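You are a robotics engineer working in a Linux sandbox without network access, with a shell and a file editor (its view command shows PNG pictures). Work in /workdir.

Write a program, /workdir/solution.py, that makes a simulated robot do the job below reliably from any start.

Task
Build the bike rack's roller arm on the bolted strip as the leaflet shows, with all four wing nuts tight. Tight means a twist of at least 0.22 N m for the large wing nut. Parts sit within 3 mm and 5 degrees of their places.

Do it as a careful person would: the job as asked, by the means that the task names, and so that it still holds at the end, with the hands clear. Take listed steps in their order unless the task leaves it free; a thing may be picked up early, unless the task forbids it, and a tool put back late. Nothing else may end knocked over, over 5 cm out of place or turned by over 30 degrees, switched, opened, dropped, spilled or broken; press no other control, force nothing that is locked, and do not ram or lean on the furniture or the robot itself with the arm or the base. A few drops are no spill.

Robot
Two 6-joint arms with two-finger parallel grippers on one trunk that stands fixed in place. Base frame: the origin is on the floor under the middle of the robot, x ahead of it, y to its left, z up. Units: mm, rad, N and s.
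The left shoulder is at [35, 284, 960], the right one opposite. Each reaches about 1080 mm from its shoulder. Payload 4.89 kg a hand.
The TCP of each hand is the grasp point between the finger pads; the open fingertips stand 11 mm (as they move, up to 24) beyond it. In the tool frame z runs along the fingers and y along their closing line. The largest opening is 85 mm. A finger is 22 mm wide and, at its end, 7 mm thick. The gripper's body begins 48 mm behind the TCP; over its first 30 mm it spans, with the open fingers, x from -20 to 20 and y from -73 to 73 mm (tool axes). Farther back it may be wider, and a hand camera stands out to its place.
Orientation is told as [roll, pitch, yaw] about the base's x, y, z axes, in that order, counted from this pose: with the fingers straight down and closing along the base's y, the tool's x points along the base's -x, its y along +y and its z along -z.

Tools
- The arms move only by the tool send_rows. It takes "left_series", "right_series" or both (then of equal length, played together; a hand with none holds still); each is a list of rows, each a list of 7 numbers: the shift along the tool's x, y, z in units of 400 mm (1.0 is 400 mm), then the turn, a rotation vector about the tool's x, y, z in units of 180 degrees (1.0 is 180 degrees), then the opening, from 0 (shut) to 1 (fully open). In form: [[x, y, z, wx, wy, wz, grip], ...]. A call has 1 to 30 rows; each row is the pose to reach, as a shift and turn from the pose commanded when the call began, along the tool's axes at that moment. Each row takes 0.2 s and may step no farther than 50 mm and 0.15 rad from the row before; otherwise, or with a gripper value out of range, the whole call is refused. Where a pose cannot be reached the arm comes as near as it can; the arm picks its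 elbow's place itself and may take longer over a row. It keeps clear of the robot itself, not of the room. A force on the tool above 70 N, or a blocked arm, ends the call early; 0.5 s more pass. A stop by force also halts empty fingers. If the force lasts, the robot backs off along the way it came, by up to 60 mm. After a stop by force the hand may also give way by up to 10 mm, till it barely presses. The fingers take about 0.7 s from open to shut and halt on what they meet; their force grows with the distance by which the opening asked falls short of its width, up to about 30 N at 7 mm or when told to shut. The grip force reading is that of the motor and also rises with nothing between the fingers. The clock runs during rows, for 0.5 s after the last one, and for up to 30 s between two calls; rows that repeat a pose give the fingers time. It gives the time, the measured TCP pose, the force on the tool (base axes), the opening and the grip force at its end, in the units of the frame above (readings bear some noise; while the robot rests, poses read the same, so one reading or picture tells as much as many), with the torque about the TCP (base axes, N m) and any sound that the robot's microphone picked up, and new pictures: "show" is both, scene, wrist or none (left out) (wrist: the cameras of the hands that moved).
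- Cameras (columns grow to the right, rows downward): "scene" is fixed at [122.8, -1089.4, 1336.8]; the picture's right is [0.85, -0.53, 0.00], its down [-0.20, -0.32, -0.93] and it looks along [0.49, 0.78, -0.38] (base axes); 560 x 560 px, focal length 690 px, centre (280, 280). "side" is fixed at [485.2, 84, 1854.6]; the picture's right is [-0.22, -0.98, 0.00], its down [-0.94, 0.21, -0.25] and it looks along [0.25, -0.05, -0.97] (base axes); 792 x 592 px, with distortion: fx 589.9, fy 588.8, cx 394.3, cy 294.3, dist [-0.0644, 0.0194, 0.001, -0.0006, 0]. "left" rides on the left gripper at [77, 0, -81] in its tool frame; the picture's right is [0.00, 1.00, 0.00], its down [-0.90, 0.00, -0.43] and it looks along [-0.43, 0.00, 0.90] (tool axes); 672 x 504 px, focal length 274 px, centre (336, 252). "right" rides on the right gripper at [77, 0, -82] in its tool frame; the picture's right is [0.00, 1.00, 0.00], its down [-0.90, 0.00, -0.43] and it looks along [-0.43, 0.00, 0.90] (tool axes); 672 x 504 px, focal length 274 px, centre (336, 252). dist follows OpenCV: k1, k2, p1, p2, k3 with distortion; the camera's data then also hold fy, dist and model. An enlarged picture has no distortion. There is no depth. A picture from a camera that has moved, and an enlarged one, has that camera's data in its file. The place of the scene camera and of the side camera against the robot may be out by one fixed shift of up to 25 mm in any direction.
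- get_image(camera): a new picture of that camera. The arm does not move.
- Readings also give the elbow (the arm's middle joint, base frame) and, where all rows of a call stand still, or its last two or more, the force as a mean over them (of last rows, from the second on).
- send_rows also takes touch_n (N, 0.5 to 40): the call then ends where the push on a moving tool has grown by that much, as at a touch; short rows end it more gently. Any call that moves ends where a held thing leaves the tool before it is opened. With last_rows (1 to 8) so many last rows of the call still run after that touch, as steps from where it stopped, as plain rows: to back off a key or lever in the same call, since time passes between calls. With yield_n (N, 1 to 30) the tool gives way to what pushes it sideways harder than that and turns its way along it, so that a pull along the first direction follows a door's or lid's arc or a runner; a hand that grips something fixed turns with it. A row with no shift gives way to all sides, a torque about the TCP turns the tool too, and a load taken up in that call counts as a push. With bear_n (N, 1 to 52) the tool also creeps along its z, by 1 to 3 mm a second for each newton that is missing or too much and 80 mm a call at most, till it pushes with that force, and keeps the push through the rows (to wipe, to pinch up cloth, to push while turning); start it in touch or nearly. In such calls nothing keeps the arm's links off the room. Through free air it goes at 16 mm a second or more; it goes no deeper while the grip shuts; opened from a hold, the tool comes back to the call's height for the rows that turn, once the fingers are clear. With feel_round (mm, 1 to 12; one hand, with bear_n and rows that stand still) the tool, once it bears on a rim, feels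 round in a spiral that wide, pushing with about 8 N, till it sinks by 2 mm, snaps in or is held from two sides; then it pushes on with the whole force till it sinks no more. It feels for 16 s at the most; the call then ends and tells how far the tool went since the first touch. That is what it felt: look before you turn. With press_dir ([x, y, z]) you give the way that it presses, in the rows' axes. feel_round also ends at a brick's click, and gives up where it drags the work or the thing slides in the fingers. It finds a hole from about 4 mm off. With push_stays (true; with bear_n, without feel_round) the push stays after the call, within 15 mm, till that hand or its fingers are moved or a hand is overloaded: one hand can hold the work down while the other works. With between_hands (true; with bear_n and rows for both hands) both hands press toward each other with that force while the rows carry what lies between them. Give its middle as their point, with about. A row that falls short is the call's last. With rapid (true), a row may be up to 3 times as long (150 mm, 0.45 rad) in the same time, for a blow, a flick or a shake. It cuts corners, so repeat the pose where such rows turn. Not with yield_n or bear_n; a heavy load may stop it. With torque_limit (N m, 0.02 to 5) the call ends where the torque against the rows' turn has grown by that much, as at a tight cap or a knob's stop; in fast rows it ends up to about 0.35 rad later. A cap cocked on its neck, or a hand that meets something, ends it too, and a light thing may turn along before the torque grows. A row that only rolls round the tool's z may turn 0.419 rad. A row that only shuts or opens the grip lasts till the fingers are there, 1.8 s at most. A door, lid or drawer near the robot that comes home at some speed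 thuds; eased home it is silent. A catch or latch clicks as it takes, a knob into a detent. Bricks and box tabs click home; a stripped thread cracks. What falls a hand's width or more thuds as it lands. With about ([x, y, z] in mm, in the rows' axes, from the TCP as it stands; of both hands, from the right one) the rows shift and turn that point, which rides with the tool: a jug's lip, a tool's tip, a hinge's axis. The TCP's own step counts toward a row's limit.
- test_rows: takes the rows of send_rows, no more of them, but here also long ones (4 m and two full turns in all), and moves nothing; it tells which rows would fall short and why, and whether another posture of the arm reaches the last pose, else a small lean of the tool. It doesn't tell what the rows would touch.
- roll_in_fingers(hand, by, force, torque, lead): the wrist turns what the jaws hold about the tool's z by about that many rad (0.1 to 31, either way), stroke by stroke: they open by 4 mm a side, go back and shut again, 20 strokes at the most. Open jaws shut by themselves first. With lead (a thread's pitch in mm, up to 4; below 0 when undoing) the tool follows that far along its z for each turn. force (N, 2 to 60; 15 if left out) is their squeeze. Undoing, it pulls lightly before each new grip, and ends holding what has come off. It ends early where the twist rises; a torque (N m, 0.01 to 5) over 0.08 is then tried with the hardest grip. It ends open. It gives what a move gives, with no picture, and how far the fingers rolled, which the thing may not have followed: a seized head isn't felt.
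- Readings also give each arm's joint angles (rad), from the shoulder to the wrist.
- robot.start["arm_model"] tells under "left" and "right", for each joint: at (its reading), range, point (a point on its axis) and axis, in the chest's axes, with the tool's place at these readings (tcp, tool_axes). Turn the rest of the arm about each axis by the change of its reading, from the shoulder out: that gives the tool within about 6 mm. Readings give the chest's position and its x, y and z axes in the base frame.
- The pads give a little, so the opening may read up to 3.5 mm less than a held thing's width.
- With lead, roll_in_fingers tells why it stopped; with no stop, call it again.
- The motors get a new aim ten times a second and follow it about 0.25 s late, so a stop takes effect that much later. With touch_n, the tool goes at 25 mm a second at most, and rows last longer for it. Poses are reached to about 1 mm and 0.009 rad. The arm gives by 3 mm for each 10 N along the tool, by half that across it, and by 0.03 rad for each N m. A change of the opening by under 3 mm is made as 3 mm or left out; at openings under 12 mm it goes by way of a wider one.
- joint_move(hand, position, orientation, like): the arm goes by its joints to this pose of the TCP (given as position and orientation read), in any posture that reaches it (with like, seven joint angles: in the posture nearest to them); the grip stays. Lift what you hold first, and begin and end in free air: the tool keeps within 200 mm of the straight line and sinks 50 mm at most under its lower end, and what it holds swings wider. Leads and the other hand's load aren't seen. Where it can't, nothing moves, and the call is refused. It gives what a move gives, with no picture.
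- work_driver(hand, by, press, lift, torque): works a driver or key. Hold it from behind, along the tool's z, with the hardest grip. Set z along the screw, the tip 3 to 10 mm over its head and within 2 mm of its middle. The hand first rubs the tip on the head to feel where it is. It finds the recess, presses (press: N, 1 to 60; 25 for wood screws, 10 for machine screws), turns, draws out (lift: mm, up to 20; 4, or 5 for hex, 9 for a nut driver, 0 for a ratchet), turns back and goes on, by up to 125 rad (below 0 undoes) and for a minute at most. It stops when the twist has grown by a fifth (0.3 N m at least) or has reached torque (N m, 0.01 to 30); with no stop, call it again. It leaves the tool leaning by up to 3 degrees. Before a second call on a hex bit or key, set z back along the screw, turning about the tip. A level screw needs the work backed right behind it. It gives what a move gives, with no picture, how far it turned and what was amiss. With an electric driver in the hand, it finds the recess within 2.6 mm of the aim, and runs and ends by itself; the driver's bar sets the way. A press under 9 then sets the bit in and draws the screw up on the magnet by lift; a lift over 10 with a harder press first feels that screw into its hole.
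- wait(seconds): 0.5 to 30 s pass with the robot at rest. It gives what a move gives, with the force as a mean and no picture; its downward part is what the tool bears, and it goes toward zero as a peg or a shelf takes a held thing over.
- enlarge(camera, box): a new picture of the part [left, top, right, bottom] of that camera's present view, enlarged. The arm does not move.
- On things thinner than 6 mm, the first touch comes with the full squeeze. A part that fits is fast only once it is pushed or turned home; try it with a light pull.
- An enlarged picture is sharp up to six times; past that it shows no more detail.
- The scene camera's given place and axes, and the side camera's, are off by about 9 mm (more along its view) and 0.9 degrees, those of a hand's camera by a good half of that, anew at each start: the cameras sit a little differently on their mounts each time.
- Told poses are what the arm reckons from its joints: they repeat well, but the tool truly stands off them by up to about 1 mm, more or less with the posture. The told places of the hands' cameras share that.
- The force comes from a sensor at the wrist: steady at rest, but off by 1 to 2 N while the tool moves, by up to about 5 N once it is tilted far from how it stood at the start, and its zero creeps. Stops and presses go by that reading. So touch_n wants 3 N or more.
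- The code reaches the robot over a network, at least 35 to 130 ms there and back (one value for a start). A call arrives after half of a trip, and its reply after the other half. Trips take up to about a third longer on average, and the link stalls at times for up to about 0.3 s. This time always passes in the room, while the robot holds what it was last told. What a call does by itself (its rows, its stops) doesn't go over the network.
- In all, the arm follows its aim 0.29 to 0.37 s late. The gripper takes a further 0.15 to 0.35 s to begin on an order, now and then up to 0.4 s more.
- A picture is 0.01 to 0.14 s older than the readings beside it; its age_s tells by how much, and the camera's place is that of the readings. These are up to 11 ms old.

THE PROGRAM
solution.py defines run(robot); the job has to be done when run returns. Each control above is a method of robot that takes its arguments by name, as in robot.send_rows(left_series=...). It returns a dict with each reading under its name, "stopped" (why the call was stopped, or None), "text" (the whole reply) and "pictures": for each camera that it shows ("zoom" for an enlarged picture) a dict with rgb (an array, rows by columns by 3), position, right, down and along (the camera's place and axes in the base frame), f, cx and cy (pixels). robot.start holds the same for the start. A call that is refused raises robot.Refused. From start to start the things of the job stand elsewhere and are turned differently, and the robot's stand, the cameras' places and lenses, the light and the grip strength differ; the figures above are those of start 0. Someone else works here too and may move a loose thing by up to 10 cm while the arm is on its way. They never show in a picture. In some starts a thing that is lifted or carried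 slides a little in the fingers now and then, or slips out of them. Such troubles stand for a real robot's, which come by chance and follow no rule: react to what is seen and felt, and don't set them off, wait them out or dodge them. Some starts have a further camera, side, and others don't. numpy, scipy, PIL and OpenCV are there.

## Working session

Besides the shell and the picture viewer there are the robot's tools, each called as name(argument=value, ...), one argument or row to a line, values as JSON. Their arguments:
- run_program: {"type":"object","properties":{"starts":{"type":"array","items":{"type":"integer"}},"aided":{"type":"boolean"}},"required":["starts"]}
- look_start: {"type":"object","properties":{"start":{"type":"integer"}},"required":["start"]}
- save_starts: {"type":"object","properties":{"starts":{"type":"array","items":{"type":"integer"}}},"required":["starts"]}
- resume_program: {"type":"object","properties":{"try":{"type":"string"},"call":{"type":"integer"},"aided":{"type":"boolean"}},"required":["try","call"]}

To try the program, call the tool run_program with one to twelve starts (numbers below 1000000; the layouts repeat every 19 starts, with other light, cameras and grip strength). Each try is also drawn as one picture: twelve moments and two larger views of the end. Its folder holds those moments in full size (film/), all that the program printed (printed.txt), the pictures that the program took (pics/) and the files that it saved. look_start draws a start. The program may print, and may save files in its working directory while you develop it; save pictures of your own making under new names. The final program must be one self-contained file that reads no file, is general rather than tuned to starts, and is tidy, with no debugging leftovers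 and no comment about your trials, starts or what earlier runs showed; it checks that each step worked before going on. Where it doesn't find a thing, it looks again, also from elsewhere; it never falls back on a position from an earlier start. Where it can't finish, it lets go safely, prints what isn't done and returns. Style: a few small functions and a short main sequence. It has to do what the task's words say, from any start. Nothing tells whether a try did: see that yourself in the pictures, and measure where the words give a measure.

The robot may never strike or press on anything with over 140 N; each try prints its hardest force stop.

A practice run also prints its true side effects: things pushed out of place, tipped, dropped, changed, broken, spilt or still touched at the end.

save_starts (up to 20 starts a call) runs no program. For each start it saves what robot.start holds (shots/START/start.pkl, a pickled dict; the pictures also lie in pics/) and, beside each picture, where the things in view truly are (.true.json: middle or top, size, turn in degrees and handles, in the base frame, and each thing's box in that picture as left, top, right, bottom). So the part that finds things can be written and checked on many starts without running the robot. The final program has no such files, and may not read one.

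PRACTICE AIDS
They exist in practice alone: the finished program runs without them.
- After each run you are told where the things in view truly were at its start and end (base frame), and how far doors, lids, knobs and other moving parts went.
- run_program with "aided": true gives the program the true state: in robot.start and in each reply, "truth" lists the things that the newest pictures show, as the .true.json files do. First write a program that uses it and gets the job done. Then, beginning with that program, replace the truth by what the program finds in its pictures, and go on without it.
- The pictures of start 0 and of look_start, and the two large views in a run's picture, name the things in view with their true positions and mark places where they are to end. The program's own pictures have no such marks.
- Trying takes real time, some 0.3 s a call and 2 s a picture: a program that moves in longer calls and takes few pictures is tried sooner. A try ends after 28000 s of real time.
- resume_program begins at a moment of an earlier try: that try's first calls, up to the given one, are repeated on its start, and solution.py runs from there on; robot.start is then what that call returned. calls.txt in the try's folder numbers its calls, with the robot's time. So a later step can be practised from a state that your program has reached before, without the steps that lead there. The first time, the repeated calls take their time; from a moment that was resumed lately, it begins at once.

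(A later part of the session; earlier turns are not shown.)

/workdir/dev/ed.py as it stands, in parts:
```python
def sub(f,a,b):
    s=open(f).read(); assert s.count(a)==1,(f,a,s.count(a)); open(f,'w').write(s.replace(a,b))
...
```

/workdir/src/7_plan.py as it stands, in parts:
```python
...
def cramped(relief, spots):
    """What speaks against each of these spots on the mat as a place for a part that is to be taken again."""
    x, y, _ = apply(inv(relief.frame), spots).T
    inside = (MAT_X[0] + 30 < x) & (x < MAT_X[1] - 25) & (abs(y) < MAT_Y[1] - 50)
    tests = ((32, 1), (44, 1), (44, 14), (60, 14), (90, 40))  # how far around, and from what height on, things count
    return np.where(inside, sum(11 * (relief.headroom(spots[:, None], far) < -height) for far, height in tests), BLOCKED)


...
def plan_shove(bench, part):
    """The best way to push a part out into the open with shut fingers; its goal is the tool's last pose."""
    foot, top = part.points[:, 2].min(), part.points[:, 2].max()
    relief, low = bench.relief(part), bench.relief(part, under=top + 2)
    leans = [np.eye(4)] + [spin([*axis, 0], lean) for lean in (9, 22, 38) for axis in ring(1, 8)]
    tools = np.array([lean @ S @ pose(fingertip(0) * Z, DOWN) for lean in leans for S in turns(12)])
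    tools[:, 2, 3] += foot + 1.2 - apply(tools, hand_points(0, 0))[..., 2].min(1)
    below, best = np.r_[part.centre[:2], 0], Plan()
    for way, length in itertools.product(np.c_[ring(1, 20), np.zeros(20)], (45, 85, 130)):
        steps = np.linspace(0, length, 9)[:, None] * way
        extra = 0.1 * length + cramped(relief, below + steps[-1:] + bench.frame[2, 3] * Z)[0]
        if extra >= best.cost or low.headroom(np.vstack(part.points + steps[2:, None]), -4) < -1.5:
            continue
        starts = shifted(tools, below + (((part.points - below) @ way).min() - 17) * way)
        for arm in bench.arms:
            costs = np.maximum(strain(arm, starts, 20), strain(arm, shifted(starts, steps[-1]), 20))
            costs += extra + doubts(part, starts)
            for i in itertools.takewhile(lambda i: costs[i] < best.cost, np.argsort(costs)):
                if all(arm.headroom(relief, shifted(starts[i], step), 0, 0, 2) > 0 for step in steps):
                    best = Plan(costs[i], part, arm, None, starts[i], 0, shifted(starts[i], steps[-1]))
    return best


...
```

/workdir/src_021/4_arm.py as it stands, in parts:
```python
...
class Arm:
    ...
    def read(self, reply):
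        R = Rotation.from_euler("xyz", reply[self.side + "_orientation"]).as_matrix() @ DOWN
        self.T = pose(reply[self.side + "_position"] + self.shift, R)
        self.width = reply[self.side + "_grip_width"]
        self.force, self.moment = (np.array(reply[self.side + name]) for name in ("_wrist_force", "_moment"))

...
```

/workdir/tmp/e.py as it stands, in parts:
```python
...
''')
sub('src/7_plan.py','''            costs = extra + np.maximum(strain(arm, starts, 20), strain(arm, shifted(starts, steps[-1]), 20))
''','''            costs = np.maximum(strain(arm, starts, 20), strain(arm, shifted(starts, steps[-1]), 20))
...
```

```bash
cd /workdir && cat src/8_nuts.py src/9_main.py src/5_bench.py; cat dev/x5.py
```

```text
# ---------------------------------------------------------------- the wing nuts

TIGHT = 0.7             # N m at the wrist: enough for the thread's friction, and for the stack to settle
TURNING_OPENING = 48.0  # lets the wings pass


def roll(arm, degrees, step, **options):
    """Turn about the tool's axis, or about the held nut's, and follow the thread."""
    angles = np.linspace(0, degrees, int(np.ceil(abs(degrees) / step)) + 1)[1:]
    centre = arm.held[:3, 3] if arm.load else np.zeros(3)
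    return arm.send([[*(centre - turn(Z, a) @ centre + PITCH * a / 360 * Z), 0, 0, np.radians(a), arm.asked]
                     for a in angles], **options)


def stroke_left(arm):
    return arm.twist(arm.T) + TWIST_LIMIT - 10


def start_thread(bench, arm, seat):
    """Set the held nut on its bolt and turn it till the thread draws it down."""
    for _ in range(3):
        entry = align(bench, arm, seat)[1]
        if tilt_of(arm.held) > 3.5:
            raise Mishap("the nut sits askew in the fingers")
        arm.feel((shifted(entry, -5 * Z), 1.2), touch=5)
        top, stroke = arm.T[2, 3], stroke_left(arm)
        if entry[2, 3] - top > 0.8:
            roll(arm, stroke, 21, bear_n=5)
            if top - arm.T[2, 3] > 0.5:
                return
            roll(arm, -stroke, 21, bear_n=2)
        arm.feel((shifted(arm.T, 15 * Z), 3), touch=15)
    raise Mishap("the nut does not take the thread")


def regrip(arm):
    """Take the nut on the bolt, first going back by half a turn if the wrist is at its end."""
    if stroke_left(arm) < 10:
        arm.asked, back = 0.0, [[0, 0, 0, 0, 0, -angle] for angle in np.linspace(0, np.pi, 9)]
        arm.send([[*row, TURNING_OPENING] for row in back] + [[*back[-1], arm.asked]])
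    elif arm.asked:
        arm.grip(0)
    if not 13.5 < arm.width < 24:
        arm.grip(TURNING_OPENING)
        raise Mishap("the nut is not on its bolt")


def tighten(arm, zero):
    """Turn the nut by small steps. Gives whether it got tight."""
    for _ in range(40):
        regrip(arm)
        roll(arm, np.clip(20 * (TIGHT - arm.moment[2] + zero), 3, 8), 4)
        if arm.moment[2] - zero > TIGHT:
            return True
    return False


def run_down(arm):
    """Turn a started nut stroke by stroke till it meets its washer, and tighten it."""
    zero = arm.moment[2]
    for _ in range(22):
        regrip(arm)
        if roll(arm, stroke_left(arm), 22.5, torque_limit=0.1) and tighten(arm, zero):
            break
    arm.grip(TURNING_OPENING)


def screw_on(bench, arm, seat):
    start_thread(bench, arm, seat)
    foot = apply(bench.strip, [0, seat.T[1, 3], BOLT_TOP - NUT_ENTRY - 1.5 * PITCH])
    upright = pose(foot, levelled(arm.T @ arm.held)[:3, :3])
    arm.let_go(TURNING_OPENING)
    arm.settle(upright @ arm.grasp.T, 0.5)
    run_down(arm)
    bench.screwed.append((arm, arm.T))


def try_nut(bench, arm, tool):
    """Go back to a nut that was screwed on and take up any slack. Gives whether it is tight."""
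    for _ in range(2):
        with suppress(Mishap):
            travel(bench, arm, shifted(tool, 30 * Z), TURNING_OPENING)
            arm.feel((tool, 4))
            tight = tighten(arm, arm.moment[2])
            arm.grip(TURNING_OPENING)
            if tight:
                return True
    return False


# ---------------------------------------------------------------- the job

def empty_hands(bench):
    for arm, _ in itertools.product(bench.arms, range(3)):
        with suppress(Mishap):
            if arm.load:
                put_aside(bench, arm)


def carry_out(bench, plan, seat):
    """Make one planned move. Gives whether it filled the seat."""
    if plan.grasp is None:
        shove(bench, plan)
        return False
    if not pick(bench, plan):
        return False
    if plan.goals is not None:
        set_down(bench, plan.arm, plan.goals)
        return False
    (screw_on if seat.kind == "nut" else mount)(bench, plan.arm, seat)
    return True


def fell_into_place(bench, seat):
    """Whether a part that slipped has come to rest on the seat; it then counts as loose no longer."""
    for part in bench.loose:
        if part.kind == seat.kind and norm(part.centre - apply(bench.strip, seat.centre)) < 2.5 and tilt_of(part.T) < 4:
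            bench.loose.remove(part)
            return True
    return False


def fill(bench, seat):
    """Put a part on a seat, first clearing away what it would shut in. After a mishap, look round and go on."""
    troubles = 0
    for _ in range(30):
        if fell_into_place(bench, seat):
            return
        plan = plan_clearing(bench)
        plan = plan if plan.part else plan_for(bench, seat)
        try:
            if not plan.part:
                raise Mishap(f"no {seat.kind} can be taken")
            if carry_out(bench, plan, seat):
                return
        except Mishap as trouble:
            print(f"Trying again: {trouble}.")
            troubles += 1 if plan.part else 3
            if plan.part:
                plan.part.misses.append(plan.tool)
            empty_hands(bench)
            if troubles > 9 or any(arm.load for arm in bench.arms):
                break
            suspects = [plan.part] if plan.part else [part for part in bench.loose if part.kind == seat.kind]
            with suppress(Mishap):
                survey(bench, (plan.part or seat).kind, [part.centre for part in suspects])
    raise Mishap(f"no {seat.kind} could be put on")


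def clear_hands(bench):
    empty_hands(bench)
    for arm in sorted(bench.arms, key=lambda arm: -norm((arm.T - arm.home)[:3, 3])):
        with suppress(Mishap):
            travel(bench, arm, arm.home)


def run(robot):
    try:
        bench = find_bench(Arm(robot, "left"), Arm(robot, "right"))
    except Mishap as trouble:
        print(f"Nothing is built: {trouble}.")
        return
    try:
        for seat in SEATS:
            fill(bench, seat)
            bench.mounted.append(seat)
        slack = sum(not try_nut(bench, arm, tool) for arm, tool in bench.screwed)
        print(f"Not done: {slack} wing nuts are not tight." if slack else "The roller arm is built and its wing nuts are tight.")
    except Mishap as trouble:
        missing = ", ".join(seat.kind for seat in SEATS[len(bench.mounted):])
        print(f"Not done: {trouble}. Still to do: {missing or 'checking the wing nuts'}.")
    clear_hands(bench)
# ---------------------------------------------------------------- the bench and what lies on it

@dataclass(eq=False)
class Part:
    kind: str
    T: np.ndarray
    share: float = 0.6  # how well the last picture bore it out
    moves: int = 0      # how often it was set down elsewhere
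    misses: list = field(default_factory=list)  # the tool's poses in which taking it went wrong

    @property
    def shape(self):
        return SHAPE[self.kind]

    @property
    def centre(self):
        return apply(self.T, self.shape.centre)

    @property
    def points(self):
        return apply(self.T, self.shape.points)


SEATS = [Part(kind, pose([0, y, z])) for kind, ys, z in LEAFLET for y in ys]  # in the strip's frame


class Relief:
    """A height map of the bench with the given solids on it."""
    CELL, XS, YS = 2.0, np.arange(-340, 340, 2.0), np.arange(-760, 760, 2.0)

    def __init__(self, frame, solids):
        self.frame, self.grown = frame, {}
        x, y = np.meshgrid(self.XS, self.YS, indexing="ij")
        self.top = np.where((MAT_X[0] <= x) & (x <= MAT_X[1]) & (abs(y) <= MAT_Y[1]), 0, TABLE).astype(np.float32)
        leaflet = (x > LEAFLET_FOOT) & (abs(y) < 225)
        self.top[leaflet] = np.minimum(TABLE + (x[leaflet] - LEAFLET_FOOT) * 2.75, 280)
        self.top[(x > WALL) | ((x > DOOR[0]) & (y > DOOR[1]))] = 2000
        for solid in solids:
            corners = apply(inv(frame), solid.corners)
            outline, cover = cv2.convexHull(self.cells(corners, 16)[:, ::-1].copy()), np.zeros(self.top.shape, np.uint8)
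            cv2.fillConvexPoly(cover, outline, 1, shift=4)
            np.maximum(self.top, corners[:, 2].max(), out=self.top, where=cover > 0)

    def cells(self, points, fine=1):
        cells = (points[..., :2] - [self.XS[0], self.YS[0]]) / self.CELL
        return np.rint(cells.clip(0, np.array(self.top.shape) - 1) * fine).astype(np.int32)

    def headroom(self, points, margin=0):
        """The least height of the points over whatever lies under them or within margin to the side."""
        n = 2 * round(margin / self.CELL) + 1
        if n not in self.grown:
            self.grown[n] = (cv2.dilate if n > 0 else cv2.erode)(self.top, np.ones((abs(n), abs(n)), np.uint8))
        points = apply(inv(self.frame), points)
        cells = self.cells(points)
        return (points[..., 2] - self.grown[n][cells[..., 0], cells[..., 1]]).min(-1)

    def rested(self, shape, T, eye):
        """The pose, moved along the line of sight till the shape rests on the bench."""
        ray = apply(T, shape.centre) - eye
        return shifted(T, -self.headroom(apply(T, shape.points)) * ray / ray[2])


class Bench:
    """What is known of the bench: its level frame, the loose strip, the parts and other things."""

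    def __init__(self, frame, arms):
        self.frame, self.strip, self.arms = frame, frame, arms
        self.loose, self.mounted, self.clutter = [Part(kind, frame @ pose(p)) for kind, p in RESTS], [], []
        self.screwed = []   # for each nut on its bolt, the arm that turned it and the tool's last pose
        self.phantoms = []  # places where a close look showed no part after all

    def lacks(self, kind):
        known = sum(part.kind == kind and part.share > SURE for part in self.loose + self.mounted)
        return known < sum(seat.kind == kind for seat in SEATS)

    def note(self, part):
        """Enter a part in the list, in place of whatever was thought to lie there."""
        self.loose = [old for old in self.loose if old.kind != part.kind or norm(old.centre - part.centre) > 14] + [part]
        self.clutter = [thing for thing in self.clutter if norm((thing.centre - part.centre)[:2]) > 35]

    def things(self, without=None):
        """The solids of all parts, which hide what lies behind them."""
        loose = [solid for part in self.loose if part is not without for solid in part.shape.at(part.T)]
        return loose + [solid for part in self.mounted for solid in part.shape.at(self.strip @ part.T)]

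    def bolts(self):
        return [bolt.at(self.strip) for bolt in BOLTS]

    def fixtures(self):
        return [f.at(self.frame) for f in FIXTURES] + [STRIP.solids[0].at(self.strip)] + self.bolts()

    def relief(self, without=None, finished=False, under=np.inf):
        """The bench's heights as they are, or with the whole roller arm built, or only of what reaches under a height."""
        to_come = [solid for seat in SEATS * finished for solid in seat.shape.at(self.strip @ seat.T)]
        solids = self.fixtures() + self.things(without) + self.clutter + to_come
        return Relief(self.frame, [solid for solid in solids if solid.corners[:, 2].min() < under])

    def ground(self, height=-np.inf):
        """What loose parts may rest on: the low fixtures, and the fork and the cover where they lie under that height."""
        boards = [solid for part in self.loose if part.kind in BOARDS for solid in part.shape.at(part.T)]
        boards += [solid for part in self.mounted if part.kind in BOARDS for solid in part.shape.at(self.strip @ part.T)]
        low = [f.at(self.frame) for f in FIXTURES + STRIP.solids[:1] if f.corners[:, 2].max() <= BOARD]
        return Relief(self.frame, low + [solid for solid in boards if solid.corners[:, 2].max() < height + 6])




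# ================= drop test (dev): tries whose folder/slot says so drop each part once while carrying
import re
def _mode():
    m = re.search(r'start(\d+)', os.getcwd())
    if m: return int(m.group(1)) >= 5000, int(m.group(1))
    for k in range(99):
        try: os.mkdir('/workdir/tmp/slots/%d' % k); return k % 2 == 1, k
        except FileExistsError: pass
DROPPING, _seed = _mode(); RNG = np.random.default_rng(_seed); ARMED = [False]
if DROPPING:
    CAP = 2500
    @wrap('fill')
    def _(f, b, seat):
        ARMED[0] = RNG.random() < dict(fork=0.6, cover=0.6, flange=0.4, roller=0.6, spacer=0.5, washer=0.7, nut=0.5)[seat.kind] and RNG.uniform(3, 60 if seat.kind == 'nut' else 36)
        try: f(b, seat)
        except Mishap as e:
            log('PRINT FAILED', e); raise
    @wrapm('send')
    def _(f, arm, rows, **k):
        if ARMED[0] and arm.load and not k and len(rows) >= 3:
            if ARMED[0] >= len(rows) - 1: ARMED[0] = max(ARMED[0] - len(rows), 1)
            else:
                rows = np.array(rows, float); n = int(ARMED[0]); ARMED[0] = False
                rows[n:, 6] = min(85, arm.grasp.width + 10); lost, arm.load = arm.load, None
                f(arm, rows[:n + 4]); lost.T = arm.T @ arm.held
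                log('PRINT DROP', lost.kind, apply(inv(BENCH.frame), lost.centre).round()); raise Slip('dropped')
        return f(arm, rows, **k)
    def run_down(arm):
        for _ in range(2): regrip(arm); roll(arm, stroke_left(arm), 22.5)
        arm.grip(TURNING_OPENING)
    def try_nut(*a): return True
```

```bash
cd /workdir && cat dev/p6.py; cat dev/ed.py; cat dev/mk.sh
```

```text
# plan coverage for dropped parts: p6.py folder seed seats...
exec(open('dev/rp.py').read())
S=[s for s in states('runs/'+sys.argv[1]) if s['tag']=='fill']; rng=np.random.default_rng(int(sys.argv[2]))
def dropped(bench,kind):
    shape=SHAPE[kind]; rel=bench.relief()
    while 1:
        mode=rng.choice(['flat','side','lean','top'])
        if mode=='side' and kind not in SIDES or mode=='lean' and kind not in('flange','washer'): continue
        xy=[rng.uniform(-120,75),rng.uniform(-260,260),0]
        R=turn(Z,rng.uniform(0,360))@turn(Y,90*(mode=='side' or mode=='top' and kind=='nut'))
        if mode=='lean':
            s=rng.choice([-1,1]); t=rng.uniform(25,80) if kind=='flange' else rng.uniform(45,80); R=turn(Y,s*t); r=shape.points[:,0].max()
            foot=19+min(15/np.tan(np.radians(t)),2*r*np.cos(np.radians(t)))
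            T=pose([s*(foot-r*np.cos(np.radians(t))),rng.uniform(-110,110),r*np.sin(np.radians(t))],R); T=bench.frame@T
            P=apply(T,shape.points)
            if Relief(bench.frame,bench.things()+bench.bolts()).headroom(P)>-1: return mode+'%.0f'%t,T
            continue
        T=resting_at(shape,pose(R=R),apply(bench.frame,xy))
        if mode=='top':
            h=-rel.headroom(apply(bench.frame,[xy]),-8); T=shifted(T,h*Z)
            if h<14 or abs(bench.ground(np.inf).headroom(apply(bench.frame,[xy]))+h)>1: continue
            mode+='%.0f'%h
        if rel.headroom(apply(T,shape.points))>-0.5: return mode,T
for i in map(int,sys.argv[3:]):
  for rep in range(6):
    bench=restore(S[i],None); seat=SEATS[i]; kind=seat.kind
    bench.loose=[p for p in bench.loose if p.kind!=kind]; mode,T=dropped(bench,kind); part=Part(kind,T,0.7); bench.loose.append(part)
    s='%d %s %s %s:'%(i,kind,mode,apply(inv(bench.frame),part.centre).round()[:2]); t0=time.time()
    for k in range(4):
        pl=plan_for(bench,seat)
        if not pl.part: s+=' BLOCKED'; break
        if pl.grasp is None: s+=' SHOVE%s'%(pl.goals-pl.tool)[:2,3].round(); part.T=shifted(part.T,(pl.goals-pl.tool)[:3,3]*0.9); part.T=bench.ground().rested(part.shape,part.T,part.centre+1000*Z); continue
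        s+=' %s%.0f/t%.0f/w%.0f/o%.0f'%(pl.arm.side[0],pl.cost,tilt_of(pl.tool),pl.grasp.width,pl.opening-pl.grasp.width)
        if pl.goals is None: break
        pc=best_place(pl.arm,pl.grasp,inv(pl.grasp.T),pl.goals,bench.relief(part)); T=pc.tool@inv(pl.grasp.T)
        s+='>t%.0f,p%.0f'%(tilt_of(pc.tool),np.degrees(np.arccos(T[2,2].clip(-1,1))))
        T=rests_near(Part(kind,T))[0]; part.T=bench.ground().rested(part.shape,T,T[:3,3]+1000*Z); part.moves+=1
    print(s,'%.0fs'%(time.time()-t0),flush=True)
def sub(f,a,b):
    s=open(f).read(); assert s.count(a)==1,(f,a,s.count(a)); open(f,'w').write(s.replace(a,b))
def between(f,a,b,new):
    s=open(f).read(); i=s.index(a); j=s.index(b,i) if b else len(s); open(f,'w').write(s[:i]+new+s[j:])
#!/bin/bash
# mk.sh [extra files...] : build solution.py from src + extras
cd /workdir; cat src/[0-9]*.py "$@" > solution.py; python3 -c "import ast;ast.parse(open('solution.py').read())"
```

```bash
cd /workdir && python3 - <<'E'
exec(open('dev/ed.py').read())
f='src/7_plan.py'
sub(f,"""np.zeros(20)], (45, 85, 130)):
        steps = np.linspace(0, length, 9)[:, None] * way
        extra = 0.1 * length + cramped(relief, below + steps[-1:] + bench.frame[2, 3] * Z)[0]""",
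"""np.zeros(20)], (45, 85, 130, 190)):
        steps = np.linspace(0, length, max(9, length // 14))[:, None] * way
        extra = 0.1 * length + 3 * cramped(relief, below + steps[-1:] + bench.frame[2, 3] * Z)[0]""")
E
bash dev/mk.sh dev/dbg.py dev/x5.py; export OMP_NUM_THREADS=1; (timeout 500 python3 dev/p6.py 021_start95 3 13 16 > tmp/p6a.txt 2>&1 &  timeout 500 python3 dev/p6.py 021_start97 4 14 18 > tmp/p6b.txt 2>&1; wait); cat tmp/p6a.txt tmp/p6b.txt
```

```text
13 washer flat [-102.  -35.]: l96/t0/w24/o7 3s
13 washer flat [  23. -201.]: r193/t30/w24/o6 2s
13 washer top62 [-36.  45.]: SHOVE[  7. -44.] BLOCKED 17s
13 washer top108 [ 8. 95.]: l81/t0/w24/o7 0s
13 washer flat [  60. -153.]: r115/t15/w24/o7 2s
13 washer flat [-78. 186.]: r82/t0/w24/o7 0s
16 nut side [-81.  -3.]: l305/t12/w12/o10>t0,p90 l157/t0/w40/o14>t66,p24 l57/t0/w16/o14 1s
16 nut side [-116.   14.]: l158/t0/w40/o10>t66,p24 l37/t0/w16/o14 1s
16 nut side [ -53. -124.]: r177/t12/w40/o10>t54,p24 r37/t0/w16/o14 1s
16 nut flat [  75. -185.]: r19/t0/w16/o14 0s
16 nut flat [ 30. 228.]: l19/t0/w16/o14 0s
16 nut flat [-118. -227.]: r18/t0/w16/o14 0s
14 washer flat [-94.  -1.]: r154/t0/w24/o6 2s
14 washer flat [63. 43.]: r92/t15/w24/o7 2s
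14 washer flat [-45. 125.]: SHOVE[-30. 188.] r80/t0/w24/o7 3s
14 washer flat [-23. 237.]: r82/t0/w24/o7 0s
14 washer flat [-60. 160.]: r99/t15/w24/o7 2s
14 washer flat [ 51. 217.]: r80/t0/w24/o7 0s
18 nut side [-105.  150.]: r134/t0/w40/o14>t66,p24 l36/t0/w16/o14 1s
18 nut flat [-48.  -0.]: BLOCKED 3s
18 nut flat [ -76. -223.]: r18/t0/w16/o14 0s
18 nut flat [ -26. -202.]: r107/t0/w40/o10>t0,p0 l37/t0/w16/o14 0s
18 nut side [  -5. -211.]: r364/t12/w40/o6>t12,p90 r153/t0/w40/o14>t66,p24 l56/t0/w16/o14 1s
18 nut side [-39. 212.]: l241/t0/w40/o14>t0,p90 r154/t0/w40/o14>t66,p24 l56/t0/w16/o14 2s
```

```bash
cd /workdir
cp -r src src_024; bash dev/mk.sh dev/dbg.py dev/x5.py; df -h /workdir | tail -1; du -sh runs
```

```text
/dev/vda        252G  4.9G   77G   6% /
3.4G	runs
```

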